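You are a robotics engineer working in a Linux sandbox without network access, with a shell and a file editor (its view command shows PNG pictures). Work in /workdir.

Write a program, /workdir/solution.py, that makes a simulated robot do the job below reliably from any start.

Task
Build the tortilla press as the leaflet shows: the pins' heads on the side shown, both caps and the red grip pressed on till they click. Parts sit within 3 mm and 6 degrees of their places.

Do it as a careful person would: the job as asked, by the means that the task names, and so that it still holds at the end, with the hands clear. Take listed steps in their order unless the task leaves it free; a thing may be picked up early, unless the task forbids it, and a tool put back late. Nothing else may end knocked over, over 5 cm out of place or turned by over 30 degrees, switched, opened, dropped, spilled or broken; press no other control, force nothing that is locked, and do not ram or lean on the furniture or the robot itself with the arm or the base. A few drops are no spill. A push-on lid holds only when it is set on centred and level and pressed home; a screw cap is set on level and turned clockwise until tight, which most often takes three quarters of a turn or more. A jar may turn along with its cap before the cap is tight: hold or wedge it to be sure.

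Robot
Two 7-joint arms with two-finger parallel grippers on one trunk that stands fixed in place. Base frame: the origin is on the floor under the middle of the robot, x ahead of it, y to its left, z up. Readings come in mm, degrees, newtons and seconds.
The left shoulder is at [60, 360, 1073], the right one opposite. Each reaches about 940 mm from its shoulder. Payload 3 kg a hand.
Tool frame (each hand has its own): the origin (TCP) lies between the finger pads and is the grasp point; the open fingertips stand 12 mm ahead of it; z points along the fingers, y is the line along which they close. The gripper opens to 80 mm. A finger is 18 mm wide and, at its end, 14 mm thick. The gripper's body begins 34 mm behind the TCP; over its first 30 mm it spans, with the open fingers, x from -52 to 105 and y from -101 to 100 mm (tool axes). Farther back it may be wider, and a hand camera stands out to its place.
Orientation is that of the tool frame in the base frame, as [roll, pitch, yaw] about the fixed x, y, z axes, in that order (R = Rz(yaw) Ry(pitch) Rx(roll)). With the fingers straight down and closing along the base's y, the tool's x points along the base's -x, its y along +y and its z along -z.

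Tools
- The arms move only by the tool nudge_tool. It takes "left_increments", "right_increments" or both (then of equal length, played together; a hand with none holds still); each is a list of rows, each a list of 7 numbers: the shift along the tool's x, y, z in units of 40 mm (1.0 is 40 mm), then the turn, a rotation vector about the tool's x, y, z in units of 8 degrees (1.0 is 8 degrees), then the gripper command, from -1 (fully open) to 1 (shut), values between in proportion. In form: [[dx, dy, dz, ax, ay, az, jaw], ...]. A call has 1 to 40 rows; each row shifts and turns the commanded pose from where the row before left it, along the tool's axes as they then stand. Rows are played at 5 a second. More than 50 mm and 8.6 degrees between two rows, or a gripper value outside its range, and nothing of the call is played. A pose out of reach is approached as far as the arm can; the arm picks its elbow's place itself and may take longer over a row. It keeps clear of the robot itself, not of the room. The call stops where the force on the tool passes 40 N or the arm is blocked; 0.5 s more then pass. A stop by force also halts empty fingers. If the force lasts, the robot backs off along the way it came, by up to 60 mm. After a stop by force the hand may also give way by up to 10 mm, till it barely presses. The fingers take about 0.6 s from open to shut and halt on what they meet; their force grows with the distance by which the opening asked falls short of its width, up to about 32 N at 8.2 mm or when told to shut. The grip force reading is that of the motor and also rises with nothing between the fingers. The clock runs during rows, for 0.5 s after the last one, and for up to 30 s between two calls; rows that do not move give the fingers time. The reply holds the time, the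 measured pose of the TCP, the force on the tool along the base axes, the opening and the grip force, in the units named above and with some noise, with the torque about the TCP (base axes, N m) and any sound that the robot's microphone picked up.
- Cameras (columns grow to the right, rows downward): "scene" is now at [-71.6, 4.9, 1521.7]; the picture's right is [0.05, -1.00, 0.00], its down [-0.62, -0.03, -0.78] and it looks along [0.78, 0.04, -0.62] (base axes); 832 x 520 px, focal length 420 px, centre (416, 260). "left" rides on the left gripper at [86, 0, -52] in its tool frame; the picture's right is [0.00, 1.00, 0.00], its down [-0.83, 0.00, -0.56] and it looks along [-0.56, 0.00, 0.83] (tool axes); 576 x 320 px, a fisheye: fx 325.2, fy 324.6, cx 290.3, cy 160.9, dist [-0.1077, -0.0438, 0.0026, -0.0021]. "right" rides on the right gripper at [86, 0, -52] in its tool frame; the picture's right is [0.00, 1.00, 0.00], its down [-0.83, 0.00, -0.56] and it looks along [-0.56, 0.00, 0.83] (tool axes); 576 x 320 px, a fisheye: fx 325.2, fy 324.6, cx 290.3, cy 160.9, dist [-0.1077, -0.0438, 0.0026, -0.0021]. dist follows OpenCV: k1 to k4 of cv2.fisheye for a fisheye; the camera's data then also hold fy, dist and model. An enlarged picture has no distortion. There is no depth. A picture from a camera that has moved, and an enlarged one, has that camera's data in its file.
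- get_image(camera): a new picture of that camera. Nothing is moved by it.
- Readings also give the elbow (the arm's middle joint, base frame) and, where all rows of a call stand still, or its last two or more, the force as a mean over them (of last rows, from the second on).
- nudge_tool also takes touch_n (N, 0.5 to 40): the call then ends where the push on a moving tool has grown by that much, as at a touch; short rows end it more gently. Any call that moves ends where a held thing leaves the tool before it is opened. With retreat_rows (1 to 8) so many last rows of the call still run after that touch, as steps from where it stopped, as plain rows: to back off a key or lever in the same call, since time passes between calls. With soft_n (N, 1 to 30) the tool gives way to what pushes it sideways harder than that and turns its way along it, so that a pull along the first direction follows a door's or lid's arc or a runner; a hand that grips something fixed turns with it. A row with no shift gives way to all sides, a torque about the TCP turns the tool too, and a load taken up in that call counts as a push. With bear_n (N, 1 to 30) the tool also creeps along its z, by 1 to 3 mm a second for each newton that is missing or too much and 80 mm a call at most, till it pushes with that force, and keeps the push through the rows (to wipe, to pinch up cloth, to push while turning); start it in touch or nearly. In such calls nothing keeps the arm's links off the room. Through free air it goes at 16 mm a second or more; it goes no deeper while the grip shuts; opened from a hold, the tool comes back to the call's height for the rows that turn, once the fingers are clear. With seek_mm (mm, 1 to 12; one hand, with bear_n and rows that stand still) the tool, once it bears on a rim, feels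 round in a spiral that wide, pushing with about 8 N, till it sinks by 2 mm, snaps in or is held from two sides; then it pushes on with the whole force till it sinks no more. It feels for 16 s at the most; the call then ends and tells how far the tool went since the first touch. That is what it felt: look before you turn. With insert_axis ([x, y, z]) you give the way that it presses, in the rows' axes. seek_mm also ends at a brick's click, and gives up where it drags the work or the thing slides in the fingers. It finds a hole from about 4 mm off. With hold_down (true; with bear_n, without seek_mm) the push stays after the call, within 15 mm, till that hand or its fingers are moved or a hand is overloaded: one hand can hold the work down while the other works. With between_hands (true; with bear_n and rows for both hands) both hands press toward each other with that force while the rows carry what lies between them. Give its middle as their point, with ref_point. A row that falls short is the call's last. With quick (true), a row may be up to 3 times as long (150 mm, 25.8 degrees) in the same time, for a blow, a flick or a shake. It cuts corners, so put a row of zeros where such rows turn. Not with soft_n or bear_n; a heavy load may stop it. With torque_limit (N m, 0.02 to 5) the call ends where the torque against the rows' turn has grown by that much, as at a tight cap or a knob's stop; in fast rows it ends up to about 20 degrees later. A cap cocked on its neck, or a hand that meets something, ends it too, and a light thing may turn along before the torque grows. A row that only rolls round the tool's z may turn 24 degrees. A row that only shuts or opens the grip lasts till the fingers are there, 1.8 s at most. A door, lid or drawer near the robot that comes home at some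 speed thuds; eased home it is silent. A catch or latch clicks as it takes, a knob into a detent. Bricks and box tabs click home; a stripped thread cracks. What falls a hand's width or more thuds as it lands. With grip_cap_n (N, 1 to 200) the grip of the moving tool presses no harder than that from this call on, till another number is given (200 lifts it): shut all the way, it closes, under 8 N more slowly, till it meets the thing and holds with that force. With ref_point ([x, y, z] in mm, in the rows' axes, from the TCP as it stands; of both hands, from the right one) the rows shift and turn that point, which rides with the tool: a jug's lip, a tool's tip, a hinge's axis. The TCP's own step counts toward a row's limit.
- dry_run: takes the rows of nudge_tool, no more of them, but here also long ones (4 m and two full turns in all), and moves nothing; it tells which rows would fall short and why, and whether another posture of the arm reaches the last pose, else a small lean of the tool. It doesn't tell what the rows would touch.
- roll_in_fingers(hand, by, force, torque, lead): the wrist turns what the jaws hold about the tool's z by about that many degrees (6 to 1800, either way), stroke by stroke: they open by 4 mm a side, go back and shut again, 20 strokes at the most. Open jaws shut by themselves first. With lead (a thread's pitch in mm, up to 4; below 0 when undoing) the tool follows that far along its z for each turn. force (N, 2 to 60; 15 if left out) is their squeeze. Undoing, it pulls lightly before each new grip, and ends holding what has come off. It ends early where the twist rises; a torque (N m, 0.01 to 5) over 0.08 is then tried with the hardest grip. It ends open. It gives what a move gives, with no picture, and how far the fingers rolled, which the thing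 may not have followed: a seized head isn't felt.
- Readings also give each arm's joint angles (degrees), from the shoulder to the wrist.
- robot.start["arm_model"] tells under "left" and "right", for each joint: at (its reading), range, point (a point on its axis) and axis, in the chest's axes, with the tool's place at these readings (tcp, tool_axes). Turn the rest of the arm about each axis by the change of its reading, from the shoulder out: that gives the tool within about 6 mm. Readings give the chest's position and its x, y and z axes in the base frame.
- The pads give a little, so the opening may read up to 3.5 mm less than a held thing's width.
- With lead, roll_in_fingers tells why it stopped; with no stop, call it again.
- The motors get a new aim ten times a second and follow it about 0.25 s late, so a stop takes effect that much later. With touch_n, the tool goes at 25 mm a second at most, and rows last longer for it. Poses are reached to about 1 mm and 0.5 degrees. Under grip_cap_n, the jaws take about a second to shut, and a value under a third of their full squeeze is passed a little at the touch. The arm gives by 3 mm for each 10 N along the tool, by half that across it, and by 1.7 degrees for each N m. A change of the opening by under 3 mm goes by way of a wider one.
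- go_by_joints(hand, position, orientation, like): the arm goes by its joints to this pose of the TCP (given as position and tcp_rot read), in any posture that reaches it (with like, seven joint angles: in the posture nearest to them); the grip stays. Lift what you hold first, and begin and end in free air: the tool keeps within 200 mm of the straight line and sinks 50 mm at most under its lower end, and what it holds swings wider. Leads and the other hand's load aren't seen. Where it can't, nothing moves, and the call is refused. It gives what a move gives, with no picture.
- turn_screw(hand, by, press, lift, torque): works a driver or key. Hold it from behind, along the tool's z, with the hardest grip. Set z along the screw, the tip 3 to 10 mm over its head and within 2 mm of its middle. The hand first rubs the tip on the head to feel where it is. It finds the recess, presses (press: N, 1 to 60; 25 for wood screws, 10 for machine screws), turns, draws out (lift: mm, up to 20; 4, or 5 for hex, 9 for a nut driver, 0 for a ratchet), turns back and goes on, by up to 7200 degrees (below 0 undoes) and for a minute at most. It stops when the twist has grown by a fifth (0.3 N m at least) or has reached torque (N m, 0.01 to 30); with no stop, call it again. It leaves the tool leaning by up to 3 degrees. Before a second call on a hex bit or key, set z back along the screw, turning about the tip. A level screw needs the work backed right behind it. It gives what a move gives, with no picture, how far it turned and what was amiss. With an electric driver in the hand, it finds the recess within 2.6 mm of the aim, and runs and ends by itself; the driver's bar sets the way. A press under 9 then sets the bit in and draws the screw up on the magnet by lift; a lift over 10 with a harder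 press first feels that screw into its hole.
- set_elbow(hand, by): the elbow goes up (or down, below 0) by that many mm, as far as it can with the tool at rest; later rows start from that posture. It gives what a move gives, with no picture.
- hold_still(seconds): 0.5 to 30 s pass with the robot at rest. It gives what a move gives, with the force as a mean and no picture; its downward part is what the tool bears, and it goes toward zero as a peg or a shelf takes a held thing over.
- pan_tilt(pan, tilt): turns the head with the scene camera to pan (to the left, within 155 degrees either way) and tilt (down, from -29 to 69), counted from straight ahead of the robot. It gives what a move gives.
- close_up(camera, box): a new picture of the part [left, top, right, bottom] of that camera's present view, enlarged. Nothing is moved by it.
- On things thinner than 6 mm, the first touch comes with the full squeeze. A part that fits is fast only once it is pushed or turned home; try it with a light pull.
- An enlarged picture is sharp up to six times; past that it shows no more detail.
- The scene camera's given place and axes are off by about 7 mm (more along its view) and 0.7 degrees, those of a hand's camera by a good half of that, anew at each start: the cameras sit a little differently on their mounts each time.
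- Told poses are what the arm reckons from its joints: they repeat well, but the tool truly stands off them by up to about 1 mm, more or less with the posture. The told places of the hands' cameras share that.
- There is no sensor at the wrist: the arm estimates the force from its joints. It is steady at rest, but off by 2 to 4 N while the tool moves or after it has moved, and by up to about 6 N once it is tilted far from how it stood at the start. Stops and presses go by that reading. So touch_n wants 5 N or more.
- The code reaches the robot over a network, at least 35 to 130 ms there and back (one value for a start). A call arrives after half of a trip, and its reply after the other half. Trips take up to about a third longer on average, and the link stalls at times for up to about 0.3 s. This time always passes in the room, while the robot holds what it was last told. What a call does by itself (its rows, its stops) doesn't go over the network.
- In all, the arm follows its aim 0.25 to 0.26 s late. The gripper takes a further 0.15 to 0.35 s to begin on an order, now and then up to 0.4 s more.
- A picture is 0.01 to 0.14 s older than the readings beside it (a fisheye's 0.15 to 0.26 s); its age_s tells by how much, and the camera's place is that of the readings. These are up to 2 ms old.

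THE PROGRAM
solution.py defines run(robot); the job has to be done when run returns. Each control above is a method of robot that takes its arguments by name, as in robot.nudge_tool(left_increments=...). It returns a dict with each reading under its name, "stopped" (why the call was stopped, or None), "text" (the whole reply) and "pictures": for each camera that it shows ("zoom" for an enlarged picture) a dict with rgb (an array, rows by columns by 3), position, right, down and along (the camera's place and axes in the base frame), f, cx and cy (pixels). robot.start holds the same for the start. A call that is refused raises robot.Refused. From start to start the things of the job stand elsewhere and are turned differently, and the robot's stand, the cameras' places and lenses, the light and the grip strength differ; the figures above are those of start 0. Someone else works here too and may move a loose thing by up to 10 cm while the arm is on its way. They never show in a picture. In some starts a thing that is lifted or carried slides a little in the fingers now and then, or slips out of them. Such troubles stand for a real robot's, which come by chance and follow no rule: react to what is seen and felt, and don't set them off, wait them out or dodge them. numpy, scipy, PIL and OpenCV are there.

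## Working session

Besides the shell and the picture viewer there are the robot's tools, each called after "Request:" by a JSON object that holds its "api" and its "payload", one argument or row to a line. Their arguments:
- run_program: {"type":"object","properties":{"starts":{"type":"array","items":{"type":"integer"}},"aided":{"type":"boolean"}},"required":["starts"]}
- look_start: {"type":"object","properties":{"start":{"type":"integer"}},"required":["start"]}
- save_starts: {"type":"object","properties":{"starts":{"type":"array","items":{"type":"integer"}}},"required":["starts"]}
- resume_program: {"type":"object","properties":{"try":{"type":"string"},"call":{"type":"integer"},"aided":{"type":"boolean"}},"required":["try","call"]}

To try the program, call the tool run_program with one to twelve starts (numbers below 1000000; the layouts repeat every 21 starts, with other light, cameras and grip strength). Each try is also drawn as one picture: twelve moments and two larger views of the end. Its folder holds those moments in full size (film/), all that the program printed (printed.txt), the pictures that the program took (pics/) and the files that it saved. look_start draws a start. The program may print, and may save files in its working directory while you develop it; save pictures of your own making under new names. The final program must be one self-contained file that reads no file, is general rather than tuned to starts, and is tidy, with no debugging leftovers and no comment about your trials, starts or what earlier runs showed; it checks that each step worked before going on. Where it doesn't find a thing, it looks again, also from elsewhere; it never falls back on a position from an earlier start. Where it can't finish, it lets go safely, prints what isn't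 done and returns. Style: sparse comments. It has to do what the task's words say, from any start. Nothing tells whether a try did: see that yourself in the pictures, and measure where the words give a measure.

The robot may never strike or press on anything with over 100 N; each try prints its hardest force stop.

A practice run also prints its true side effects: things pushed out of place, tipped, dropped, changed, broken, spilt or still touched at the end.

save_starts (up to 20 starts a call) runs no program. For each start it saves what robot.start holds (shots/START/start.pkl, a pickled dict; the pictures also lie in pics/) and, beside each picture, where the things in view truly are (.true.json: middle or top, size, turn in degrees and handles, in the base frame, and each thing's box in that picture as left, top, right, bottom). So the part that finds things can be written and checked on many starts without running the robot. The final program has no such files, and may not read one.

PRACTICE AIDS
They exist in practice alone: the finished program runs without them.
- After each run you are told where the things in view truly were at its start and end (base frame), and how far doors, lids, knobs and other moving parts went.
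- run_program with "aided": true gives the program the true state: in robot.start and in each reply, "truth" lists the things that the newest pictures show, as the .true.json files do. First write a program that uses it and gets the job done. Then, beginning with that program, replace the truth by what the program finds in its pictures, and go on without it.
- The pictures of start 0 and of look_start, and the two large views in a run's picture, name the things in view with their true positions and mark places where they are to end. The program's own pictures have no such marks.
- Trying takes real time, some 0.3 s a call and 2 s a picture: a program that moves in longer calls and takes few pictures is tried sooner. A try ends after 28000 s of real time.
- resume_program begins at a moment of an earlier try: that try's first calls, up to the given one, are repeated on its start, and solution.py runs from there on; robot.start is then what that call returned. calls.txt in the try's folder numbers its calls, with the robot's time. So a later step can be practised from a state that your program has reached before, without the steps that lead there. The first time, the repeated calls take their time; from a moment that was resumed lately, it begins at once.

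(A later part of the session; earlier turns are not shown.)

```bash
cd /workdir && sed -n 1,330p src/f_job.py
```

```text
# ---------------------------------------------------------------- looking at parts and moving them about

class Worker:
    def __init__(self, robot):
        self.body, self.room = Body(robot), Room()
        self.plan, self.base = Planner(self.room), self.room.base
        self.left, self.right = self.body.arms
        self.ready = False

    def travel(self, arm, goal, then=None):
        first, joints, rest = self.plan.way(arm, goal, 22 if arm.load else 36, goal if then is None else then)
        if first:
            self.body.follow(arm, first)
        if joints is not None and not self.body.swing_elbow(arm, joints):
            if any(self.plan.link_gap(arm, posture) < 4 for posture in arm.track(arm.joints, rest)):
                raise Setback(f'the {arm.side} elbow has no room')
        self.body.follow(arm, rest or [goal])
        self.check_load(arm)

    def check_load(self, arm):
        if arm.load and arm.opening < 0.7 * arm.width - 2:
            thing, arm.load = arm.load, None
            thing.carrier = thing.local = None
            raise Setback(f'the {thing.kind} has slipped out of the hand')

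    def park(self, arm):
        goal = PARKING[arm.sign]
        if apart(arm.pose, goal)[0] > 20:
            self.travel(arm, goal)
        joints = arm.posture(goal)
        if norm(arm.elbow(joints) - arm.elbow(arm.joints)) > 90:
            self.body.swing_elbow(arm, joints)

    def first_look(self, attempt):
        body, room = self.body, self.room
        for thing in room.things:
            thing.local = None
        for arm in body.arms:
            arm.asked = 80
        body.play({arm: arm.leg(arm.pose, PARKING[arm.sign], 36) for arm in body.arms}, 1)
        pan, tilt = HEAD_POSES[attempt % len(HEAD_POSES)]
        body.call('pan_tilt', pan=pan, tilt=tilt)
        for arm in body.arms:
            body.calibrate(arm)
        shot = body.panorama(750)
        room.find_counter(shot)
        for thing in (room.leaflet, self.base):
            if not room.find(shot, thing, 10):
                raise Setback(f'the {thing.kind} is not in view')
        seen = self.base.pose
        self.base.pose = level(*seen[:2, 3], room.top, yaw_of(seen))
        self.locate(self.base, slack=3)
        room.top = self.base.pose[2, 3]
        body.scene_error = room.register(shot, seen)
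        shot.pose = shot.pose @ body.scene_error
        room.find_counter(shot)
        room.find(shot, room.leaflet, 2)
        room.survey(shot)
        self.ready = True

    def overview(self):
        for arm in self.body.arms:
            self.park(arm)
        self.room.survey(self.body.panorama(self.room.front + 230))

    def look_about(self, kind):
        """Looks along the counter with the hands' cameras for a part that the head does not see."""
        room = self.room
        thing = next(t for t in room.things if t.kind == kind and t.local is None)
        for y in np.arange(room.right + 110, 750, 190):
            arm, middle = self.left if y > 50 else self.right, np.array([room.front + 170, y, room.top])
            if (goal := self.plan.viewpoint(arm, middle, 340)) is not None:
                self.park(self.body.other(arm))
                arm.asked = 80
                self.travel(arm, goal)
                if room.find(self.body.shoot(arm, middle + grid([-190, 190], [-170, 170], [0])), thing, 1, True):
                    return thing
        raise Setback(f'no {kind} is to be seen')

    def inspect(self, arm, thing, reach, slack=0.7):
        """Finds a loose thing near where it was, with the camera of a hand."""
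        T = thing.pose
        shot = self.body.shoot(arm, apply(T, thing.shape.corners + np.sign(thing.shape.corners) * reach))
        guesses = [T, T @ frame(R=rot(Z * 180))] if thing.kind in ('cap', 'grip') and reach > 8 else [T]
        T, merit = max((self.room.match(shot, thing, g, reach, reach, slack) for g in guesses), key=lambda m: m[1])
        if merit < 0.65 and reach > 8 and len(stances(thing.kind)) > 1:
            spot = level(*T[:2, 3], self.room.floor_at(*T[:2, 3]))
            others = (self.room.match(shot, thing, spot @ stance, reach, 180, slack) for stance in stances(thing.kind))
            T, merit = max([(T, merit), *others], key=lambda m: m[1] + 0.08 * (m[0] is T))
        if merit < 0.5:
            self.room.misses.append((thing.kind, thing.pose[:3, 3]))
            raise Setback(f'the {thing.kind} is not where it was')
        if thing.shape.radius > 100:
            ends = apply(T, thing.shape.centre + np.outer([-0.85, 0.85], X * thing.shape.hi[0]))
            details = [self.body.shoot(arm, cube(end, 36), 260) for end in ends if arm.sees(end)]
            T = self.room.settle([shot] + details, thing, T, 1.5, slack)[0]
        thing.pose = T
        if thing in self.room.on_rest():
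            self.room.rest.pose = self.room.rest_under(thing)
        return shot

    def locate(self, thing, reach=25, slack=0.7, arm=None):
        """Takes a hand's camera to a loose thing to find it more exactly."""
        arm = arm or (self.left if thing.pose[1, 3] > 0 else self.right)
        self.park(self.body.other(arm))
        goal = self.plan.viewpoint(arm, apply(thing.pose, thing.shape.centre) - (18, 0, 10), 260)
        if goal is None:
            raise Setback(f'the {thing.kind} is out of reach')
        arm.asked = 80
        self.travel(arm, goal)
        return self.inspect(arm, thing, reach, slack)

    def refit(self, shot, thing, sigmas, reach=2.5):
        """Adjusts the pose of a thing of the press in a picture that may show only a part of it."""
        T, support = fit([shot], thing.shape, thing.pose, sigmas, reach, self.base.pose[:3, :3],
                         cover=self.room.cover(thing))
        if support > 0.5:
            thing.pose = T
        return support > 0.5

    def way_out(self, thing):
        """The shift that frees a part: along its seat if it is in one, else up."""
        local = inv(self.base.pose) @ thing.pose
        for seat, (home, way, distance) in SEATS.items():
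            offset = (home - local)[:3, 3]
            if seat.endswith(thing.kind) and norm(np.cross(offset, way)) < 5 and -5 < offset @ way < distance - 6:
                return self.base.pose[:3, :3] @ way * (offset @ way - distance)
        return np.zeros(3)

    def seize(self, arm, thing, usable):
        """Closes a hand on a thing and gives the grasp; None if a closer look leaves no usable one."""
        body = self.body
        self.park(body.other(arm))
        arm.asked = 80
        grasp = self.plan.grasp(arm, thing, usable)
        for share, reach in ((1, 14), (0.4, 5)):
            if grasp:
                self.travel(arm, self.plan.within_reach(arm, backed(grasp.tool, grasp.back * share)), grasp.tool)
                before = thing.pose
                self.inspect(arm, thing, reach)
                same = max(apart(before, thing.pose)) < 2.5 and Grasp(thing.pose @ inv(grasp.held), thing, grasp.width)
                grasp = self.plan.grasp(arm, thing, usable) or same
        if not grasp:
            return None
        body.set_jaws(arm, grasp.opening)
        if apart(arm.pose, backed(grasp.tool, 26))[0] > 8:
            self.travel(arm, backed(grasp.tool, 26), grasp.tool)
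        body.trim(arm, backed(grasp.tool, 26), 0.9)
        if body.feel(arm, grasp.tool, 8, 3):
            raise Setback(f'the fingers met something on their way to the {thing.kind}')
        body.trim(arm, grasp.tool, 0.9)
        body.shut(arm)
        if not grasp.width - 6 < arm.opening < grasp.width + 2.5:
            raise Setback(f'the fingers did not close on the {thing.kind}')
        return grasp

    def take(self, arm, thing, usable):
        if grasp := self.seize(arm, thing, usable):
            thing.attach(arm)
            thing.local = shifted(thing.local, -Y * apply(thing.local, inv(grasp.held)[:3, 3])[1])
            arm.load, arm.width = thing, grasp.width
        return bool(grasp)

    def pick(self, arm, thing, usable):
        if taken := self.take(arm, thing, usable):
            self.lift(arm)
        return taken

    def lift(self, arm):
        out = self.way_out(arm.load)
        self.body.go(arm, shifted(arm.pose, out if out.any() else Z * 22), 6)
        self.check_load(arm)

    def let_go(self, arm, carrier=None, back=60):
        if thing := arm.load:
            thing.attach(carrier)
        arm.load = None
        self.body.set_jaws(arm, min(80, arm.opening + 12))
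        self.body.go(arm, self.plan.within_reach(arm, backed(arm.pose, back)), 10)

    def put_down(self, arm, wanted=None):
        """Lays the held part in the place that is wanted, or else as near as can be."""
        thing = arm.load
        self.look_in_hand(arm, [self.body.shoot(arm, apply(thing.pose, thing.shape.corners * 1.3))])
        places = [] if wanted is None else [wanted]
        places += itertools.islice(self.plan.places(thing, [*places, arm.pose][0][:3, 3], arm), 300)
        neat = ((self.plan.setting_down(arm, thing, thing.local, arm.width, place), place) for place in places)
        anyhow = ((self.plan.dropping(arm, place), None) for place in places[::8])
        tool, place = next((way for way in itertools.chain(neat, anyhow) if way[0] is not None), (None, None))
        if tool is None:
            raise Setback(f'there is no place to put the {thing.kind} down')
        self.travel(arm, shifted(tool, Z * 16))
        self.body.feel(arm, shifted(tool, -Z * 1.5), 6, 1.2)
        self.check_load(arm)
        self.let_go(arm, back=40)
        thing.pose = place
        if place is None:
            raise Setback(f'the {thing.kind} could not be put down level')

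    def free_hands(self):
        """Puts down what the hands hold and takes them away from the counter."""
        for arm in sorted(self.body.arms, key=lambda a: a.load is not None):
            with contextlib.suppress(Setback):
                self.check_load(arm)
                if arm.load:
                    self.lift(arm)
                    self.put_down(arm)
            with contextlib.suppress(Setback):
                if arm.load:
                    self.body.feel(arm, shifted(arm.pose, Z * (self.room.top + 12 - arm.pose[2, 3])), 6, 2)
                if arm.load or arm.pose[2, 3] < self.room.top + 160:
                    self.let_go(arm)
            with contextlib.suppress(Setback):
                self.park(arm)

    def look_in_hand(self, arm, shots):
        """Finds how the part lies between the fingers; it may have slid or swung in them."""
        thing, axes, middle = arm.load, arm.pose[:3, :3], arm.pose[:3, 3]
        shape, cover = thing.shape, self.room.cover(thing)
        if shape.period and abs(thing.local[1, 0]) < 0.1:
            flat = turned(thing.local, swing(thing.local[:3, 0], thing.local[:3, 0] * (X + Z)), np.zeros(3))
            thing.local = shifted(flat, -Y * flat[1, 3])
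        rolls = [thing.pose @ frame(R=rot(X * shape.period * k / 3)) for k in (0, 1, -1)] if shape.period else [thing.pose]
        guesses = [turned(T, axes[:, 1] * a, middle) for T in rolls for a in spread(16, 1.5 if shape.radius > 100 else 4)]
        slides = grid(spread(9, 1.3), [0], spread(9, 1.3)) @ axes.T
        starts = [thing.pose] + [T for _, T in search(shots[0], shape, guesses, slides, 1.3, cover, 2)]
        play = (2, 0.4, 1.5, 1.5 if shape.period else 0.02, 1, 0.4)

        def best_fit(poses, bonus):
            found = [fit(shots, shape, T, play, 2, axes, pivot=middle, cover=cover) for T in poses]
            return max(found, key=lambda f: f[1] + bonus * (f is found[0]))

        T, support = best_fit(starts, 0.1)
        if support < 0.8 and shape.period:
            # The bright stripe along a shiny part can pass for its edge.
            T, support = best_fit([turned(T, axes[:, 1] * a, apply(arm.pose, Z * 5)) for a in (0, -3.5, 3.5, -7, 7)], 0.05)
        if support > 0.45:
            thing.pose = T
        return support > 0.45

    def slide_base(self, yaw, wanted_y):
        """Drags the base to the front of the counter and turns it to a yaw; tells whether there was a way."""
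        body, base = self.body, self.base
        for _ in range(6):
            paths = list(itertools.islice(self.plan.slides(yaw, np.clip(base.pose[1, 3], wanted_y, wanted_y + 35)), 3))
            if paths and apart(paths[0][-1], base.pose)[0] < 18 and abs(wrap(yaw - yaw_of(base.pose))) < 7:
                break
            drags = [(self.plan.drag(body.arms, path), len(path)) for path in paths]
            if not any(drag[3] for drag, _ in drags):
                return False
            arm, hold, opening, path = next((drag for drag, whole in drags if len(drag[3]) > min(whole - 1, 12)),
                                            max((drag for drag, _ in drags), key=lambda drag: len(drag[3])))
            self.park(body.other(arm))
            arm.asked = 80
            self.travel(arm, backed(base.pose @ hold, 75), base.pose @ hold)
            self.inspect(arm, base, 10)
            body.trim(arm, backed(base.pose @ hold, 50), 1)
            if body.feel(arm, base.pose @ hold, 8):
                raise Setback('the fingers met something on their way to the base')
            body.shut(arm, opening)
            if arm.opening < 26:
                raise Setback('the fingers did not close on the base')
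            # The hand takes a part of the weight, so that the base slides without jerks.
            stopped = body.play({arm: [shifted(T @ hold, Z * (2.5 if opening else 5)) for T in path] + [path[-1] @ hold]}, 2)
            T = arm.pose @ inv(hold)
            base.pose = level(*T[:2, 3], base.pose[2, 3], yaw_of(T))
            self.let_go(arm)
            if stopped and 'left the tool' not in stopped:
                raise Setback('the base met something')
            self.locate(base, arm=arm)
        return True


# ---------------------------------------------------------------- the job

class Builder(Worker):
    def __init__(self, robot):
        super().__init__(robot)
        self.fitted, self.rest_drawn = {}, False

    def fetch(self, arms, seat):
        """Gets a part for a seat into one of these hands."""
        kind = seat.split()[-1]
        parts = [t for t in self.room.known(*self.fitted.values()) if t.kind == kind] or [self.look_about(kind)]
        parts.sort(key=lambda t: not self.way_out(t).any())
        remedies = [lambda: self.locate(parts[0])] + [lambda: self.draw_out(options), lambda: self.make_room(parts[0])] * 2
        for _ in range(9):
            options = [(arm, thing, self.plan.good_for(arm, thing, seat)) for thing in parts for arm in arms]
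            for option in options:
                if self.plan.grasp(*option) and self.pick(*option):
                    return option[0]
            if not self.bring_nearer(options):
                if not remedies:
                    break
                remedies.pop(0)()
        raise Setback(f'there is no way to bring the {kind} to its place')

    def bring_nearer(self, options):
        """Moves a part to where a hand gets a usable grasp on it; tells whether there was a way to try."""
        for giver, (taker, thing, usable) in itertools.product((self.right, self.left), options):
            if (place := self.plan.relay(giver, taker, thing, usable)) is not None:
                if self.pick(giver, thing, lambda g: self.plan.setting_down(giver, thing, g.held, g.width, place) is not None):
                    self.put_down(giver, place)
                return True
        return False

    def make_room(self, thing):
        """Draws the rest nearer for a pin that is too far, or slides the base away from a part that is too near it."""
        (_, y, z), yaw = thing.pose[:3, 3], yaw_of(self.base.pose)
        if thing in self.room.on_rest() and not self.rest_drawn:
            self.draw_rest(self.right)
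        elif abs(y - self.base.pose[1, 3]) < 185 and z < self.room.top + 32:
            if self.slide_base(yaw - wrap(yaw, 180), y + (200 if y < self.base.pose[1, 3] else -235)):
                self.review()

    def draw_out(self, options):
        """Draws a part that is boxed in into the open, with the shut fingers pressed on its top."""
        body, plan, thing = self.body, self.plan, options[0][1]

        def fetchable():
            return any(plan.grasp(*option) or any(plan.relay(giver, *option) is not None for giver in body.arms)
                       for option in options if option[1] is thing)

        for arm, hold, shift in plan.tugs(body.arms, thing, fetchable):
            self.park(body.other(arm))
            arm.asked = 80
            self.travel(arm, backed(thing.pose @ hold, 70), thing.pose @ hold)
            self.inspect(arm, thing, 14)
```

```bash
cd /workdir && sed -n 330,650p src/f_job.py
```

```text
            self.inspect(arm, thing, 14)
            body.set_jaws(arm, 0)
            top = frame((thing.pose @ hold)[:3, 3], arm.pose[:3, :3])
            body.trim(arm, shifted(top, Z * 12), 1)
            body.feel(arm, shifted(top, -Z * 4), 5, 1)
            body.play({arm: arm.leg(arm.pose, shifted(arm.pose, shift), 4)}, bear_n=6)
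            body.go(arm, backed(arm.pose, 50))
            thing.pose = shifted(thing.pose, shift)
            self.locate(thing, arm=arm)
            break

    def draw_rest(self, arm):
        """The rest is no part of the press, so it is moved once only, and by less than 5 cm."""
        rest, pins = self.room.rest, self.room.on_rest()
        if self.seize(arm, rest, bool):
            self.rest_drawn, start = True, arm.pose
            self.body.feel(arm, shifted(start, unit((arm.hubs[0] - rest.pose[:3, 3]) * [1, 1, 0]) * 41), 12, 4)
            for thing in (rest, *pins):
                thing.pose = shifted(thing.pose, (arm.pose - start)[:3, 3] * [1, 1, 0])
            self.let_go(arm)

    def footing(self, seat):
        """The pose of the base as the part that this seat is on has it."""
        if seat not in UNDER:
            return self.base.pose
        T = self.fitted[UNDER[seat]].pose
        flips = [np.eye(3)] + FLIPS.get(UNDER[seat], [])
        return max((T @ frame(R=flip) @ inv(SEATS[UNDER[seat]][0]) for flip in flips), key=lambda T: T[2, 2])

    def sight(self, arm, seat):
        """Measures the held part against the press, from the hand and from the head."""
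        thing, base = arm.load, self.base
        home = base.pose @ SEATS[seat][0]
        around = np.vstack([apply(thing.pose, thing.shape.corners), cube(home[:3, 3], 60)])
        near = self.body.shoot(arm, around)
        seen = thing.kind != 'plate' and self.refit(near, base, BASE_PLAY)
        if seat in UNDER:
            self.refit(near, self.fitted[UNDER[seat]], (0.7, 1.5, 0.3, 0.1, 0.1, 0.8))
        far = self.body.shoot_scene(np.vstack([around, apply(base.pose, base.shape.corners)]))
        T, support = fit([far], base.shape, base.pose, (3, 3, 0.3, 0.1, 0.1, 0.2), 3, far.pose[:3, :3],
                         cover=self.room.cover(base))
        shots = [near] if near.f > 450 else [self.body.shoot(arm, apply(thing.pose, thing.shape.corners * 1.3), 300), near]
        if support > 0.5 and apart(T, base.pose)[0] < 7:
            far.pose = base.pose @ inv(T) @ far.pose
            shots.append(far)
        elif not seen:
            raise Setback('the base is not where it was')
        if not self.look_in_hand(arm, shots):
            raise Setback(f'the {thing.kind} is not seen in the hand')

    def aim(self, arm, seat):
        """The pose of the hand when the part that it holds is home."""
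        tool = self.plan.seating(arm, arm.load, arm.load.local, arm.width, seat, self.footing(seat))
        if tool is None:
            raise Setback(f'the {arm.load.kind} is held badly')
        return shifted(tool, self.base.pose[:3, 0] * AIM_OFF.get(seat, 0))

    def line_up(self, arm, seat):
        """Brings the held part in line with its seat; gives the hand's pose at home and the way in."""
        _, way, distance = SEATS[seat]
        for look in range(5):
            self.check_load(arm)
            tool, inward = self.aim(arm, seat), self.footing(seat)[:3, :3] @ way
            staged = shifted(tool, -inward * (distance + (0 if look else 8)))
            error = (staged - arm.pose)[:3, 3]
            settled = look and norm(np.cross(error, inward)) < 1.5 and apart(staged, arm.pose)[1] < 1
            if look == 0:
                self.travel(arm, staged, tool)
            else:
                self.body.trim(arm, staged)
            if settled or look == 4:
                return tool, inward
            self.sight(arm, seat)

    def slide_in(self, arm, seat, depth, enough):
        """Slides the held part to a depth from home; where it catches, it is drawn back and tried a little aside."""
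        for offset in ((0, 0), (0, 0), (0, 1.4), (0, -1.4), (1.3, 0), (-1.3, 0), (0, 2.8), (0, -2.8)):
            tool, inward = self.line_up(arm, seat)
            start = arm.pose
            tool = shifted(tool, offset[0] * tool[:3, 1] + offset[1] * np.cross(inward, tool[:3, 1]))
            if any(offset):
                self.body.trim(arm, shifted(tool, -inward * SEATS[seat][2]))
            self.body.feel(arm, shifted(tool, inward * depth), 8, 1.5)
            self.check_load(arm)
            if (arm.pose - tool)[:3, 3] @ inward > enough:
                return tool, inward
            self.body.go(arm, start, 5)
        if seat == 'high pin':
            self.fitted.pop('lever').attach(None)
        raise Setback(f'the {seat} does not go in')

    def press(self, arm, seat, helper=None):
        """Pushes the held part on, against the other hand if there is one, till it clicks."""
        body, clicks = self.body, self.body.clicks
        tool, inward = self.slide_in(arm, seat, -3, -5.5)
        idle, post = arm.force, helper and helper.pose
        if body.clicks == clicks:
            body.feel(arm, shifted(tool, inward), 7, 0.5)
        for _ in range(24):
            self.check_load(arm)
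            beyond, push = (arm.pose - tool)[:3, 3] @ inward, (idle - arm.force) @ inward
            if body.clicks > clicks or beyond > 6 or push > 25:
                break
            steps = {arm: [shifted(arm.pose, inward * 0.7)]}
            if helper:
                steps[helper] = [shifted(helper.pose, -inward * np.clip((helper.pose - post)[:3, 3] @ inward, 0, 1))]
            if body.play(steps):
                break
        eased = np.clip((idle - arm.force) @ inward * 0.15, 0, 3)
        body.play({hand: [shifted(hand.pose, inward * eased * side)] for hand, side in ((arm, -1), (helper, 1)) if hand})
        if body.clicks <= clicks:
            raise Setback(f'the {seat} did not click')

    def straighten(self, arm, seat):
        """Brings the plate or the lever into line with the base, by the held part that is on it."""
        home, under, hinge = SEATS[seat][0], self.fitted[UNDER[seat]], HINGES[UNDER[seat]]
        ways, play = (X + Y, 1.3) if seat == 'block' else (Y, 0)

        def offset():
            return (inv(self.base.pose) @ arm.load.pose - home)[:3, 3] * ways

        before, height = offset(), arm.pose[2, 3] + 0.6
        for goal in (-unit(before) * play, 0) if norm(before) > 0.7 else ():
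            for _ in range(3):
                miss = self.base.pose[:3, :3] @ (goal - offset())
                if norm(miss) < 0.4 or self.body.feel(arm, shifted(arm.pose, miss + Z * (height - arm.pose[2, 3])), 8, 0.7):
                    break
        under.local = turned(under.local, Z * np.degrees((offset() - before)[1] / (home[0, 3] - hinge[0])), hinge)

    def correct(self, seat):
        """Takes hold of the block or the grip again while it is seen to sit too far aside."""
        thing = self.fitted[seat]

        def usable(grasp):
            return abs(grasp.tool[:3, 1] @ self.base.pose[:3, 1]) > 0.9

        for _ in range(2):
            aside = norm(self.error(thing, seat)[0] * (X + Y if seat == 'block' else Y))
            arm = aside > 1.9 and next((a for a in self.body.arms if self.plan.grasp(a, thing, usable)), None)
            if not arm or not self.take(arm, thing, usable):
                break
            self.straighten(arm, seat)
            self.leave(arm, seat)

    def butt_lever(self, arm):
        """Brings the lever's hole in line with the posts' by touching the stop behind them."""
        along, aimed = self.base.pose[:3, 0], shifted(arm.pose, -self.base.pose[:3, 0] * AIM_OFF['lever'])
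        touched = self.body.feel(arm, shifted(aimed, along * 6 + Z * 0.5), 6, 0.6)
        self.body.go(arm, shifted(arm.pose, -along * 1.8) if touched else aimed)
        arm.load.pose = shifted(arm.load.pose, along * (SEATS['lever'][0] - inv(self.base.pose) @ arm.load.pose)[0, 3])

    def measure(self, shot, thing, seat):
        """Finds a part on the press; tells whether it is seen in its seat. A pin may stand out, a hinged part swing."""
        shape, (home, way, _), believed = thing.shape, SEATS[seat], thing.local
        guesses, shifts = [believed, frame(home[:3, 3], believed[:3, :3])], np.zeros((1, 3))
        if shape.period:
            guesses = [T @ frame(R=rot(X * shape.period * k / 3)) for T in guesses for k in range(3)]
            shifts = np.outer(np.arange(-30 if thing.kind == 'pin' else -6, 7, 1.2), self.base.pose[:3, :3] @ way)
        elif seat in HINGES:
            guesses = [turned(believed, Z * a, HINGES[seat]) for a in spread(6, 0.3)]
        thing.pose = search(shot, shape, [self.base.pose @ T for T in guesses], shifts, 1.2, self.room.cover(thing), 1)[0][1]
        spin = 10 * abs(way) if shape.period else np.zeros(3)
        seen = self.refit(shot, thing, (2, 3, 0.5, *(1.5 + spin)), 3)
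        offset, angle = self.error(thing, seat, apply(inv(home), HINGES[seat]) if seat in HINGES else None)
        if not seen or norm(np.cross(offset, way) if thing.kind == 'pin' else offset) > 4 or angle > 5:
            thing.local = believed
            return False
        if not shape.period:
            upright = turned(thing.local, swing(thing.local[:3, 2], np.sign(thing.local[2, 2]) * Z))
            thing.local = frame((believed[0, 3], upright[1, 3], home[2, 3]), upright[:3, :3])
        return True

    def error(self, thing, seat, point=None):
        """How a part's middle, or another point of it, lies from its place, and how far the part is turned."""
        home, T = SEATS[seat][0], thing.local
        offset = apply(T - home, thing.shape.centre if point is None else point)
        if thing.shape.period:
            return offset, norm(swing(T[:3, 0], home[:3, 0]))
        return offset, min(apart(T @ frame(R=flip), home)[1] for flip in [np.eye(3)] + FLIPS.get(thing.kind, []))

    def leave(self, arm, seat):
        """Lets go of a part and looks whether it is in its seat, if need be also from higher up."""
        thing, clicks = arm.load, self.body.clicks
        self.let_go(arm, self.base, 130 if thing.shape.radius > 100 else 70)
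        for look in range(2):
            if look:
                self.locate(self.base, arm=arm)
            pose, corners = thing.pose, thing.shape.corners
            shot = self.body.shoot(arm, apply(pose, corners * 1.2 + np.sign(corners) * 25))
            self.refit(shot, self.base, BASE_PLAY)
            thing.pose = pose
            if seen := self.measure(shot, thing, seat):
                break
        if self.body.clicks < clicks or not (seen or seat in PRESSED):
            self.fitted.pop(seat, None)
            thing.attach(None)
            raise Setback(f'the {seat} is not in its place')
        self.fitted[seat] = thing

    def bring_base_round(self, first):
        """The base is to stand in reach, with its low posts toward the robot and room for a hand beside the lever."""
        room, (x, y), yaw = self.room, self.base.pose[:2, 3], yaw_of(self.base.pose)
        if first or abs(x - room.front - BERTH) > 30 or abs(yaw) > 14 or not -140 < y < 215:
            beside = [t.pose[1, 3] + 192 for t in room.known() if t.kind in ('lever', 'grip') and t.carrier is None]
            if not self.slide_base(0, min(max([0, *beside]), 175)) and abs(yaw_of(self.base.pose)) > 25:
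                raise Setback('there is no way to turn the base')

    def fit_plate(self):
        plate, yaw = self.room.plate, yaw_of(self.base.pose)
        if plate.local is not None and not self.plan.grasp(self.left, plate, self.plan.good_for(self.left, plate, 'plate')):
            self.slide_base(yaw - wrap(yaw, 180), self.base.pose[1, 3])
        self.fit_loose([self.left, self.right], 'plate')

    def fit_loose(self, arms, seat):
        arm = self.fetch(arms, seat)
        self.slide_in(arm, seat, *((-2.5, -7) if arm.load.kind == 'pin' else (1.5, -2.5)))
        if seat in UNDER:
            self.straighten(arm, seat)
        if seat == 'lever':
            self.butt_lever(arm)
        self.leave(arm, seat)
        if seat == 'block':
            self.correct(seat)

    def back_pin(self, arm, seat):
        """Pushes a pin home with the shut fingers of a hand and keeps them there."""
        body, pin = self.body, self.fitted[seat]
        out = Y * (12 + max(0, -self.error(pin, seat)[0][1]))
        head = apply(SEATS[seat][0], X * -48.5)
        holds = [frame(head - R @ (-8, 0, 11), R) for R in (pointing(-90, 30, lean) for lean in (15, 25, 5, 35))]
        hold = next((h for h in holds if self.plan.fits(arm, self.base.pose @ shifted(h, -out), [0])), None)
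        if hold is None:
            raise Setback('the head of the pin is out of reach')
        arm.asked = 80
        self.travel(arm, backed(self.base.pose @ shifted(hold, -out), 60))
        self.refit(body.shoot(arm, cube(apply(self.base.pose, head), 70)), self.base, (2, 2, 0.6, 0.1, 0.1, 0.5))
        body.set_jaws(arm, 0)
        before = self.base.pose @ shifted(hold, -out)
        body.trim(arm, backed(before, 25))
        if body.feel(arm, before, 8, 2):
            raise Setback('the fingers met something on their way to the pin')
        body.feel(arm, self.base.pose @ shifted(hold, Y), 6, 0.7)
        if (inv(self.base.pose) @ arm.pose - hold)[1, 3] < -7:
            raise Setback('the pin does not go home')
        pin.local = shifted(pin.local, -Y * self.error(pin, seat)[0][1])

    def fit_cap(self, seat):
        arm, helper, across = self.fetch([self.left], seat), self.right, self.base.pose[:3, 1]
        self.travel(arm, shifted(self.aim(arm, seat), across * 50))
        self.back_pin(helper, seat.replace('cap', 'pin'))
        self.press(arm, seat, helper)
        self.body.go(helper, backed(shifted(helper.pose, -across * 8), 40), 6)
        self.park(helper)
        self.leave(arm, seat)

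    def fit_grip(self):
        arm = self.fetch([self.right, self.left], 'grip')
        self.press(arm, 'grip')
        self.straighten(arm, 'grip')
        self.leave(arm, 'grip')
        self.correct('grip')

    def step(self, seat):
        if seat == 'plate':
            return self.fit_plate()
        self.bring_base_round(seat == 'low pin')
        if seat in UNDER:
            self.review()
        if seat == 'grip':
            return self.fit_grip()
        if seat.endswith('cap'):
            return self.fit_cap(seat)
        self.fit_loose([self.left, self.right] if seat == 'block' else [self.right, self.left], seat)

    def review(self):
        """Looks over the press; a loose part that has left its seat counts as not fitted."""
        shot = self.locate(self.base)
        seen = [seat for seat, thing in self.fitted.items() if self.measure(shot, thing, seat)]
        last = next(reversed(self.fitted), 'grip')
        if last not in seen and last not in PRESSED:
            self.fitted.pop(last).attach(None)
            raise Setback(f'the {last} has left its place')
        return seen

    def build(self):
        setbacks = in_a_row = 0
        while len(self.fitted) < len(SEATS) and setbacks < 40 and in_a_row < 9:
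            try:
                if not self.ready:
                    self.first_look(setbacks)
                elif in_a_row:
                    self.free_hands()
                    self.overview()
                    self.review()
                self.step(next(seat for seat in SEATS if seat not in self.fitted))
                in_a_row = 0
            except Setback as setback:
                print(f'Setback: {setback}.')
                setbacks, in_a_row = setbacks + 1, in_a_row + 1
            self.plan.caution = np.clip(3 - in_a_row, 0, 2)
        self.finish()

    def finish(self):
        missing = [seat for seat in SEATS if seat not in self.fitted]
        if not missing:
            with contextlib.suppress(Setback):
                for seat in self.review():
                    offset, angle = self.error(self.fitted[seat], seat)
                    print(f'The {seat} is {norm(offset):.1f} mm and {angle:.1f} degrees from its place.')
        if self.ready:
            with contextlib.suppress(Setback):
                self.free_hands()
        print(f'Not fitted: {", ".join(missing)}.' if missing else 'The press is built.')


def run(robot):
    Builder(robot).build()
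```

```bash
cd /workdir && cat src/c_room.py && cat dev.py && cat ck.py && cat a5.py && cat lg.sh && cat build.py
```

```text
# ---------------------------------------------------------------- the counter and what lies on it

COUNTER_HEIGHT, COUNTER_DEPTH = 915, 480
TINTS = {'base': 'brown', 'plate': 'brown', 'block': 'teal', 'lever': 'beech', 'grip': 'red', 'rest': 'beech',
         'cap': 'brass', 'pin': 'steel'}
PIN_SLOTS = [frame((0, y, 14.7)) for y in (-28, 28)]


def stances(kind):
    """The ways in which a part can lie on a level face; the usual one comes first."""
    usual = frame((0, 0, SHAPES[kind].height))
    return {'pin': [frame((0, 0, 7.4), rot(Y * 4))],
            'cap': [usual, frame((0, 0, 10), rot(Y * 90)), frame((0, 0, 10), rot(Y * -90))],
            'block': [usual, frame((0, 0, 20), rot(Y * 90)), frame((0, 0, 28), rot(X * 90))],
            'lever': [usual, frame((0, 0, 16), rot(X * 90))]}.get(kind, [usual])


def camera_pose(picture):
    axes = Rotation.from_matrix(np.c_[picture['right'], picture['down'], picture['along']]).as_matrix()
    return frame(picture['position'], axes)


class Room:
    """What is known of the counter and the things on it."""

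    def __init__(self):
        kinds = ['leaflet', 'base', 'plate', 'block', 'lever', 'grip', 'rest', 'cap', 'cap', 'pin', 'pin']
        self.things = [Thing(kind) for kind in kinds]
        self.leaflet, self.base, self.plate, self.block, self.lever, self.grip, self.rest = self.things[:7]
        self.top, self.front, self.right = COUNTER_HEIGHT, None, None
        self.misses = []

    def known(self, *but):
        return [t for t in self.things if t.local is not None and t not in but]

    def others(self, thing):
        return [t for t in self.known(thing) if t.carrier is not thing]

    def floor_at(self, x, y):
        """The height of what lies under a point: the counter, the base or the plate on it."""
        slabs = [t for t in (self.base, self.plate) if t.local is not None
                 and t.shape.solids[0].distance(apply(inv(t.pose), [[x, y, t.pose[2, 3] + 10]]))[0] < 0]
        return max([self.top] + [t.pose[2, 3] + t.shape.solids[0].hi[2] for t in slabs])

    def cover(self, thing, riders_only=False):
        """What may hide a thing, for any pose that it is tried in."""
        def shapes(T):
            return [(t.shape, T @ t.local if t.carrier is thing else t.pose) for t in self.known(thing)
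                    if t.carrier is thing or not riders_only]
        return shapes

    def find_counter(self, shot):
        """The front edge is the long line that has the widest blank stretch behind it; it ends at the right corner."""
        xs, ys = np.arange(330, 1000, 2.0), np.arange(550, -800, -2.0)
        strength = cv2.dilate(edge_maps(shot.from_above(shot.rgb, xs, ys, self.top))[4], np.ones((3, 1)))
        strength *= shot.inside(shot.project(grid(xs, ys, [self.top]))).reshape(strength.shape)
        rows, columns = np.indices(strength.shape, np.float32)
        sheared = np.array([shot.sample(strength, np.dstack([columns, rows + slope * ys / 2]))
                            for slope in np.linspace(-0.06, 0.06, 31)])
        lines = np.percentile(sheared[..., ys > -300], 25, axis=2)
        marked = np.r_[np.flatnonzero(lines.max(0) > 0.25), len(xs)]
        if len(marked) < 2 or np.diff(marked).max() < 100:
            raise Setback('the edge of the counter is not in view')
        last = marked[np.diff(marked).argmax()]
        near = slice(max(last - 5, 0), last + 1)
        slope, row = np.unravel_index(sheared[:, near][..., ys > -300].mean(2).argmax(), lines[:, near].shape)
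        line = sheared[slope, near][row]
        self.front, self.right = xs[near][row], ys[np.where(ys > -200, 0, line - 0.2).cumsum().argmax()]

    def settle(self, shots, thing, T, reach, slack=1.0):
        """Fits the pose of a thing that lies on something; slack is how well its height is known."""
        tilt = 2.5 if thing.kind == 'pin' else 0.3
        return fit(shots, thing.shape, T, (10, 10, slack, tilt, tilt, 5), reach, cover=self.cover(thing))

    def match(self, shot, thing, guess, reach, turn, slack=1.0):
        """The best pose near a guess, and a merit from 0 to 1."""
        shape = thing.shape
        step = max(min(shape.radius / 9, 4.5) * (1 if reach > 12 else 0.6), 1.5 / shot.scale(guess[None, :3, 3]))
        yaws = spread(turn, min(np.degrees(1.3 * step / shape.radius), 8))
        shifts = grid(spread(reach, step), spread(reach, step), [0])
        found = search(shot, shape, [turned(guess, Z * a) for a in yaws], shifts, step,
                       self.cover(thing, turn > 20))
        best = guess, 0
        for score, T in found:
            if score > 0.8 * found[0][0]:
                T, support = self.settle([shot], thing, T, step, slack)
                best = max(best, (T, np.sqrt(score * support)), key=lambda b: b[1])
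        return best

    def spots(self, shot, thing, z, count=4):
        """Where the picture has the colour of a thing, apart from the things that are accounted for."""
        free = np.ones(shot.rgb.shape[:2], np.float32)
        for other in self.others(thing):
            for solid in other.shape.solids:
                outline = cv2.convexHull(shot.project(apply(other.pose, solid.edges[:, 0])).astype(np.int32))
                if solid.colour in (None, TINTS[thing.kind]) or thing.kind == 'pin':
                    cv2.fillConvexPoly(free, outline, 0)
        xs, ys = self.front + np.arange(0, COUNTER_DEPTH, 2.0), self.right + np.arange(0, 1300, 2.0)
        view = shot.from_above(shot.rgb, xs, ys, z)
        heat = likeness(chroma(view) - shot.grey, TINTS[thing.kind])
        heat *= shot.from_above(cv2.erode(free, np.ones((7, 7)), borderValue=0), xs, ys, z)
        edgy = np.max(edge_maps(view), 0)
        heat *= edgy if thing.kind == 'pin' else np.minimum(cv2.GaussianBlur(edgy, (0, 0), 12) * 25, 1)
        heat = cv2.GaussianBlur(heat, (0, 0), thing.shape.radius / 5, borderType=cv2.BORDER_CONSTANT)
        for _ in range(count):
            i, j = np.unravel_index(heat.argmax(), heat.shape)
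            yield xs[i], ys[j]
            cv2.circle(heat, (int(j), int(i)), int(thing.shape.radius / 2.5 + 4), 0, -1)

    def is_free(self, thing, T):
        if apply(T, thing.shape.centre)[0] > self.front + COUNTER_DEPTH:
            return False
        return all(t.shape.distance(apply(inv(t.pose) @ T, thing.shape.skin)).min() > -7
                   and norm(t.pose[:3, 3] - T[:3, 3]) > 16 for t in self.others(thing))

    def guesses(self, shot, thing):
        """Poses to start from when a thing could be anywhere, each with how far to shift and turn it."""
        if thing.kind == 'leaflet':
            for y in range(0, 800, 160):
                yield level(self.front + 285, y, self.top), 90, 4
            return
        if thing.kind == 'pin' and self.rest.local is not None:
            for slot in PIN_SLOTS:
                yield self.rest.pose @ slot, 6, 4
        for stance in stances(thing.kind):
            height = apply(stance, thing.shape.centre)[2] if thing.shape.radius < 100 else 25
            for x, y in self.spots(shot, thing, self.top + height):
                yield level(x, y, self.top) @ stance, 0.35 * thing.shape.radius + 9, 180
        if thing.kind in ('cap', 'pin', 'block', 'grip'):
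            for slab, stance in itertools.product((self.plate, self.base), stances(thing.kind)):
                if slab.local is not None:
                    z = slab.pose[2, 3] + slab.shape.solids[0].hi[2]
                    for x, y in self.spots(shot, thing, z + stance[2, 3]):
                        if abs(self.floor_at(x, y) - z) < 1:
                            yield level(x, y, z) @ stance, 0.35 * thing.shape.radius + 9, 180

    def find(self, shot, thing, slack, close=False):
        """Looks for a thing all over a picture; from afar, not where a closer look has missed it twice."""
        best, before = (None, 0.45), thing.local
        misses = np.reshape([p for kind, p in self.misses if kind == thing.kind and not close], (-1, 3))
        thing.local = None
        if thing is self.rest and not any(t.kind == 'pin' for t in self.known()):
            thing.shape = SHAPES['full rest']
        for guess, reach, turn in self.guesses(shot, thing):
            T, merit = self.match(shot, thing, guess, reach, turn, slack)
            if merit > best[1] and self.is_free(thing, T) and (norm(misses - T[:3, 3], axis=1) < 10).sum() < 2:
                best = T, merit
            if best[1] > (0.55 if thing.kind == 'pin' else 0.68):
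                break
        thing.shape = SHAPES[thing.kind]
        thing.local = before if best[0] is None and thing in (self.base, self.leaflet) else best[0]
        return best[0] is not None

    def survey(self, shot, slack=0.25):
        """Confirms where the loose things were, and looks all over the counter for those that are not there."""
        loose = [t for t in self.things if t.carrier is None]
        lost = [t for t in loose if t.local is None]
        for thing in [t for t in loose if t not in lost]:
            T, merit = self.match(shot, thing, thing.pose, 8, 3, slack)
            if merit < 0.52 or sum(k == thing.kind and norm(p - T[:3, 3]) < 10 for k, p in self.misses) > 1:
                lost.append(thing)
            elif apart(T, thing.pose)[0] > 8:
                thing.pose = T
        for thing in lost:
            if thing not in (self.base, self.leaflet):
                thing.local = None
        for thing in sorted(lost, key=self.things.index):
            self.find(shot, thing, slack)

    def rest_under(self, pin):
        """The pose of the rest as a pin in one of its slots has it; None if the pin lies elsewhere."""
        poses = (level(*pin.pose[:2, 3], self.top + slot[2, 3], yaw_of(pin.pose)) @ inv(slot) for slot in PIN_SLOTS)
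        return next((T for T in poses if self.rest.local is not None and max(apart(T, self.rest.pose)) < 10), None)

    def on_rest(self):
        return [t for t in self.known() if t.kind == 'pin' and self.rest_under(t) is not None]

    def register(self, shot, seen):
        """The error in the pose of the scene camera, from where its picture puts the base and where that truly is."""
        T, support = fit([shot], self.base.shape, seen, (6, 6, 9, 0.6, 0.6, 0.6), 2, shot.pose[:3, :3],
                         self.base.pose, shot.pose[:3, 3], self.cover(self.base))
        return inv(shot.pose) @ self.base.pose @ inv(T) @ shot.pose
import os, pickle, time, traceback, re
np.set_printoptions(precision=1, suppress=True, linewidth=200)
DEV = dict(n=0, job=None, fits=[], truth={}, depth=0, t=0)
def say(*a): print(f"[{DEV['n']} {DEV['t']:.0f}s]", *a, flush=True)
def pp(T): return f"{T[:3,3]} r{turn_of(T)}"
_call = Body.call
def call(self, name, **k):
    DEV['n'] += 1
    before = [(a.joints, a.pose) for a in self.arms]
    r = _call(self, name, **k)
    DEV['reply'] = r
    if name == 'nudge_tool': DEV.setdefault('moves', []).append((DEV['n'], before, k, [(a.joints, a.pose) for a in self.arms], r['stopped']))
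    DEV['t'] = r.get('t', DEV['t'])
    if r.get('truth'):
        DEV['truth'] = r['truth']
        if name in ('close_up', 'get_image') and len(r['truth']) > 7: DEV['seen'] = dict(enumerate(r['truth']))
    extra = [l for l in r['text'].split('\n') if not re.match(r'(t|left_|right_|chest|head pan|stops so|left joints|right joints)', l) or re.match('th', l)]
    if name == 'nudge_tool':
        arms = [a for a in self.arms if a.side + '_increments' in k]
        o = {x: v for x, v in k.items() if 'increments' not in x}
        extra = [e for e in extra if not e.startswith('stopped in')]
        if (o and 'grip_cap_n' not in o) or extra or r['stopped'] or DEV.get('loud') or any(norm(a.force) > 8 for a in arms):
            say('  nudge', len(k[arms[0].side + '_increments']), o or '', *[f"{a.side[0]} {a.pose[:3,3]} F{a.force} w{a.opening:.1f}" for a in arms], (r['stopped'] or '')[:70], *extra)
    elif name == 'go_by_joints':
        i = k['hand'] == 'right'; say('  ', name, before[i][0], 'like', np.array(k['like']), 'got', self.arms[i].joints, *extra)
    elif name not in ('close_up', 'get_image'): say('  ', name, *extra)
    return r
Body.call = call
_init = Shot.__init__
def init(self, *a, **k):
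    _init(self, *a, **k); self.n = DEV['n']
Shot.__init__ = init
_fit = fit
def name_of(shape): return next((k for k, v in SHAPES.items() if v is shape), 'fingers')
def overlay(shot, shape, T, cover):
    im = shot.rgb.copy(); p, n, w = shot.edges(shape, T, cover, 500)
    if len(p):
        for q, a in zip(shot.project(apply(T, p)), w): cv2.circle(im, tuple(np.round(q * 8).astype(int)), 6, (0, 255, 0) if a == 1 else (0, 160, 255), -1, cv2.LINE_AA, 3)
    return im
def fit(shots, shape, T, sigmas, reach, axes=np.eye(3), prior=None, pivot=None, cover=lambda T: ()):
    U, s = _fit(shots, shape, T, sigmas, reach, axes, prior, pivot, cover)
    if shots[0].size[0] < 1000:
        DEV['fits'].append(dict(shots=[dict(n=h.n, f=h.f, centre=h.centre, pose=h.pose, grey=h.grey, screen=[('hand' if a is HAND else 'knuckle' if a is KNUCKLE else name_of(a), a.lo, b) for a, b in h.screen]) for h in shots],
                                kind=name_of(shape), T=T, U=U, support=s, sigmas=sigmas, reach=reach, axes=axes, prior=prior, pivot=pivot, cover=[(name_of(a), b) for a, b in cover(U)]))
        if traceback.extract_stack()[-2].name != 'settle':
            say('  fit', traceback.extract_stack()[-2].name, name_of(shape), [h.n for h in shots], f'{s:.2f}', 'moved', (U - T)[:3, 3] @ axes, turn_of(U @ inv(T)) @ axes)
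    return U, s
def truth_of(thing):
    c = apply(thing.pose, thing.shape.centre)
    L = [t for t in DEV['truth'] if t['name'].split()[-1] == thing.kind]
    if not L: return ''
    t = min(L, key=lambda t: norm(np.array(t['centre']) - c)); return f"err {c - t['centre']} yaw {wrap(yaw_of(thing.pose) - t['yaw'], 90):.0f} tilt {t['tilt']}"
_match = Room.match
def match(self, shot, thing, *a, **k):
    T, m = _match(self, shot, thing, *a, **k)
    if shot.size[0] < 1000: say('  match', thing.kind, f'{m:.2f}', (T - a[0])[:3, 3], turn_of(T @ inv(a[0])))
    return T, m
Room.match = match
def traced(cls, name, after=None):
    f = getattr(cls, name)
    def g(self, *a, **k):
        say(name, *[getattr(x, 'side', getattr(x, 'kind', x)) for x in a if isinstance(x, (Arm, Thing, str, int, float))])
        r = f(self, *a, **k)
        if after: after(self, r, *a)
        return r
    setattr(cls, name, g)
def things(self, *a):
    say('   top', round(self.room.top, 1), 'front', self.room.front, 'right', self.room.right)
    for t in self.room.things: say('   ', t.kind, 'LOST' if t.local is None else f'{t.pose[:3,3]} {yaw_of(t.pose):.0f} {truth_of(t)}')
traced(Worker, 'first_look', things); traced(Worker, 'overview', things)
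traced(Worker, 'inspect', lambda s, r, arm, t, *a: say('   ->', t.pose[:3, 3], f'{yaw_of(t.pose):.1f}', truth_of(t)))
traced(Worker, 'pick', lambda s, r, arm, t, *a: say('   holds', t.kind, f'w {arm.opening}', t.local[:3, 3], 'joints', arm.joints))
traced(Builder, 'sight', lambda s, r, arm, seat: say('   in base', pp(inv(SEATS[seat][0]) @ inv(s.base.pose) @ arm.load.pose), truth_of(arm.load), '| base', truth_of(s.base)))
traced(Builder, 'measure', lambda s, r, shot, t, seat: say('   error', seat, r, *s.error(t, seat), truth_of(t), '| base', truth_of(s.base)))
for n in ('put_down', 'slide_base', 'locate', 'let_go', 'free_hands', 'look_about'): traced(Worker, n)
for n in ('make_room', 'draw_out', 'draw_rest', 'slide_in', 'back_pin', 'straighten', 'review', 'butt_lever', 'correct'): traced(Builder, n)
_press = Builder.press
def press(self, *a):
    say('press'); DEV['loud'] = 0; r = _press(self, *a); DEV['loud'] = 0; return r
Builder.press = press
_follow = Body.follow
def follow(self, arm, path):
    try: return _follow(self, arm, path)
    finally:
        q = arm.posture(path[-1])
        g = DEV['job'].plan.link_gap(arm, arm.joints) if DEV['job'].room.right else 99
        if q is None or norm(arm.elbow(q) - arm.elbow(arm.joints)) > 110 or g < 15: say('   DRIFT', arm.side, arm.joints, 'planned', q, f'gap {g:.0f}')
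Body.follow = follow
_sb = Setback.__init__
def sb(self, *a):
    _sb(self, *a); say('SETBACK', *a); DEV.setdefault('sb', []).append((DEV['n'], *a))
Setback.__init__ = sb
def snapshot(J):
    R = J.room; idx = lambda t: None if t is None else R.things.index(t)
    return dict(n=DEV['n'], start=DEV['start'], room=(R.top, R.front, R.right), scene=J.body.scene, scene_error=J.body.scene_error,
                things=[(t.local, getattr(t.carrier, 'side', 'base') if t.carrier else None) for t in R.things],
                arms=[(a.mount, a.asked, idx(a.load), a.width) for a in J.body.arms], fitted={k: idx(t) for k, t in J.fitted.items()})
def restore(J, S):
    R = J.room; R.top, R.front, R.right = S['room']; J.body.scene, J.body.scene_error = S['scene'], S['scene_error']
    for t, (l, c) in zip(R.things, S['things']): t.local, t.carrier = l, c and getattr(J, c)
    for a, (m, k, l, w) in zip(J.body.arms, S['arms']): a.mount, a.asked, a.load, a.width = m, k, None if l is None else R.things[l], w
    J.fitted = {k: R.things[i] for k, i in S['fitted'].items()}
_step = Builder.step
def step(self, seat):
    if seat == DEV.get('until'): raise KeyboardInterrupt
    say('STEP', seat, f'cpu {time.process_time():.0f}')
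    pickle.dump(snapshot(self), open(f"ck_{seat.replace(' ', '_')}_{DEV['n']}.pkl", 'wb'))
    return _step(self, seat)
Builder.step = step
def true_errors(J):
    out = []
    try:
        T = {}
        for t in DEV.get('seen', {}).values(): T.setdefault(t['name'].split()[-1], []).append(np.array(t['centre'], float))
        B = level(*T['base'][0][:2], 915, yaw_of(J.base.pose))
        for seat, thing in J.fitted.items():
            c = apply(SEATS[seat][0], thing.shape.centre)
            e = min((apply(inv(B), p) - c for p in T[thing.kind]), key=norm)
            out.append(f"{seat[0]}{seat.split()[-1][0]} {norm(e[:2]):.1f}")
    except Exception as e: out.append(repr(e))
    return ' '.join(out)
def run(robot):
    cfg = open('/workdir/dev.cfg').read().split('\n') if os.path.exists('/workdir/dev.cfg') else ['', '']
    DEV['until'] = cfg[1]
    if cfg[0] and 'arm_model' not in robot.start or cfg[0] and robot.start.get('t', 1) > 0:
        
        def when(p):
            n = p[:-4].split('_')[-1]
            return abs(float(next(l.split()[1] for l in open(os.path.dirname(p) + '/calls.txt') if l.split()[0] == n)) - robot.start['t'])
        S = pickle.load(open(min(cfg[0].split(), key=when), 'rb')); robot.start = S['start']; DEV['n'] = S['n']
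        J = Builder(robot); restore(J, S); J.ready = True; J.body.call('hold_still', seconds=0.5)
    else: J = Builder(robot)
    DEV['start'] = robot.start; DEV['job'] = J
    if os.path.exists('/workdir/hook.py'): globals()['J'] = J; exec(open('/workdir/hook.py').read(), globals())
    try: J.build()
    except KeyboardInterrupt: say('until')
    except Exception: print(traceback.format_exc()[-500:])
    pickle.dump(DEV['fits'], open('fits.pkl', 'wb')); pickle.dump((robot.start['arm_model'], DEV.get('moves')), open('moves.pkl', 'wb')); print(('.' * 199 + '\n') * 10); say('END', len(J.fitted), [f'{n} {s[:44]}' for n, s in DEV.get('sb', []) if 'left the tool' not in s], true_errors(J), f'cpu {time.process_time():.0f}')
import sys,pickle,glob,time
src=''.join(open(f).read() for f in sorted(glob.glob('/workdir/src/[a-h]_*.py')))
exec(compile(src,'sol','exec'))
np.set_printoptions(precision=1, suppress=True, linewidth=200)
class R0:
    class Refused(Exception): pass
def load(path):
    S=pickle.load(open(path,'rb')); r=R0(); r.start=S['start']; J=Builder(r)
    R = J.room; R.top, R.front, R.right = S['room']; J.body.scene, J.body.scene_error = S['scene'], S['scene_error']
    for t, (l, c) in zip(R.things, S['things']): t.local, t.carrier = l, c and getattr(J, c)
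    for a, (m, k, l, w) in zip(J.body.arms, S['arms']): a.mount, a.asked, a.load, a.width = m, k, None if l is None else R.things[l], w
    J.fitted = {k: R.things[i] for k, i in S['fitted'].items()}
    return J
def cks(run,seat): return sorted(glob.glob(f'/workdir/runs/{run}*/ck_{seat}_*.pkl'),key=lambda p:int(p.split('_')[-1][:-4]))
def desc(T):
    z=T[:3,2]; x=T[:3,0]; y=T[:3,1]
    return 'h%.0f t%.0f l%.0f'%(np.degrees(np.arctan2(y[0],-y[1]))+0,np.degrees(np.arcsin(-x[2]/max(np.hypot(x[2],z[2]),1e-9))),np.degrees(np.arcsin(y[2])))
exec(open('/workdir/ck.py').read())
p=cks('034_start67','high_cap')[1]; J=load(p); R=J.room; P=J.plan; print(p)
print([(t.kind,t.pose[:3,3].round().tolist(),round(yaw_of(t.pose))) for t in R.known()])
paths=list(itertools.islice(P.slides(0,88),3)); print(len(paths),[pp[-1][:3,3] for pp in paths])
for hold,op,path in P.base_holds(paths[0]):
    for arm in J.body.arms:
        tool=R.base.pose@hold
        print(arm.side,hold[:3,3],desc(tool),P.reaches(arm,tool),P.reaches(arm,backed(tool,75)),round(P.hand_gap(tool,80),1),round(P.hand_gap(tool,80,ignore=[R.leaflet]),1),round(P.hand_gap(backed(tool,75),80),1))
cap=[t for t in R.known(*J.fitted.values()) if t.kind=='cap'][0]
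for arm in J.body.arms:
    g=P.grasp(arm,cap,lambda g:True); print(arm.side,g and desc(g.tool))
    print('usable',[desc(d[0].tool) for d in P.grasps(cap) if P.good_for(arm,cap,'high cap')(d[-1])][:5])
#!/bin/bash
# usage: lg.sh run from to [width]
awk -v a=$2 -v b=$3 '{ if (match($0,/^\[[0-9]+/)) n=substr($0,2,RLENGTH-1)+0; if (n>=a && n<=b) print }' runs/$1*/printed.txt | grep -v "^Setback\|^\.\.\.\." | sed -e 's/(right hand)//; s/(left hand)//; s/the force on the tool changed by as much as was asked.*/TOUCH/; s/the force on the tool changed by as mu/TOUCH/; s/  */ /g; s/{.touch_n.: \([0-9]*\)}/t\1/' | cut -c1-${4:-170}
import glob,sys
s=''.join(open(f).read() for f in sorted(glob.glob('/workdir/src/[a-h]_*.py')))
for extra in sys.argv[1:]: s+='\n\n'+open(extra).read()
open('/workdir/solution.py','w').write(s)
compile(s,'solution.py','exec')
```

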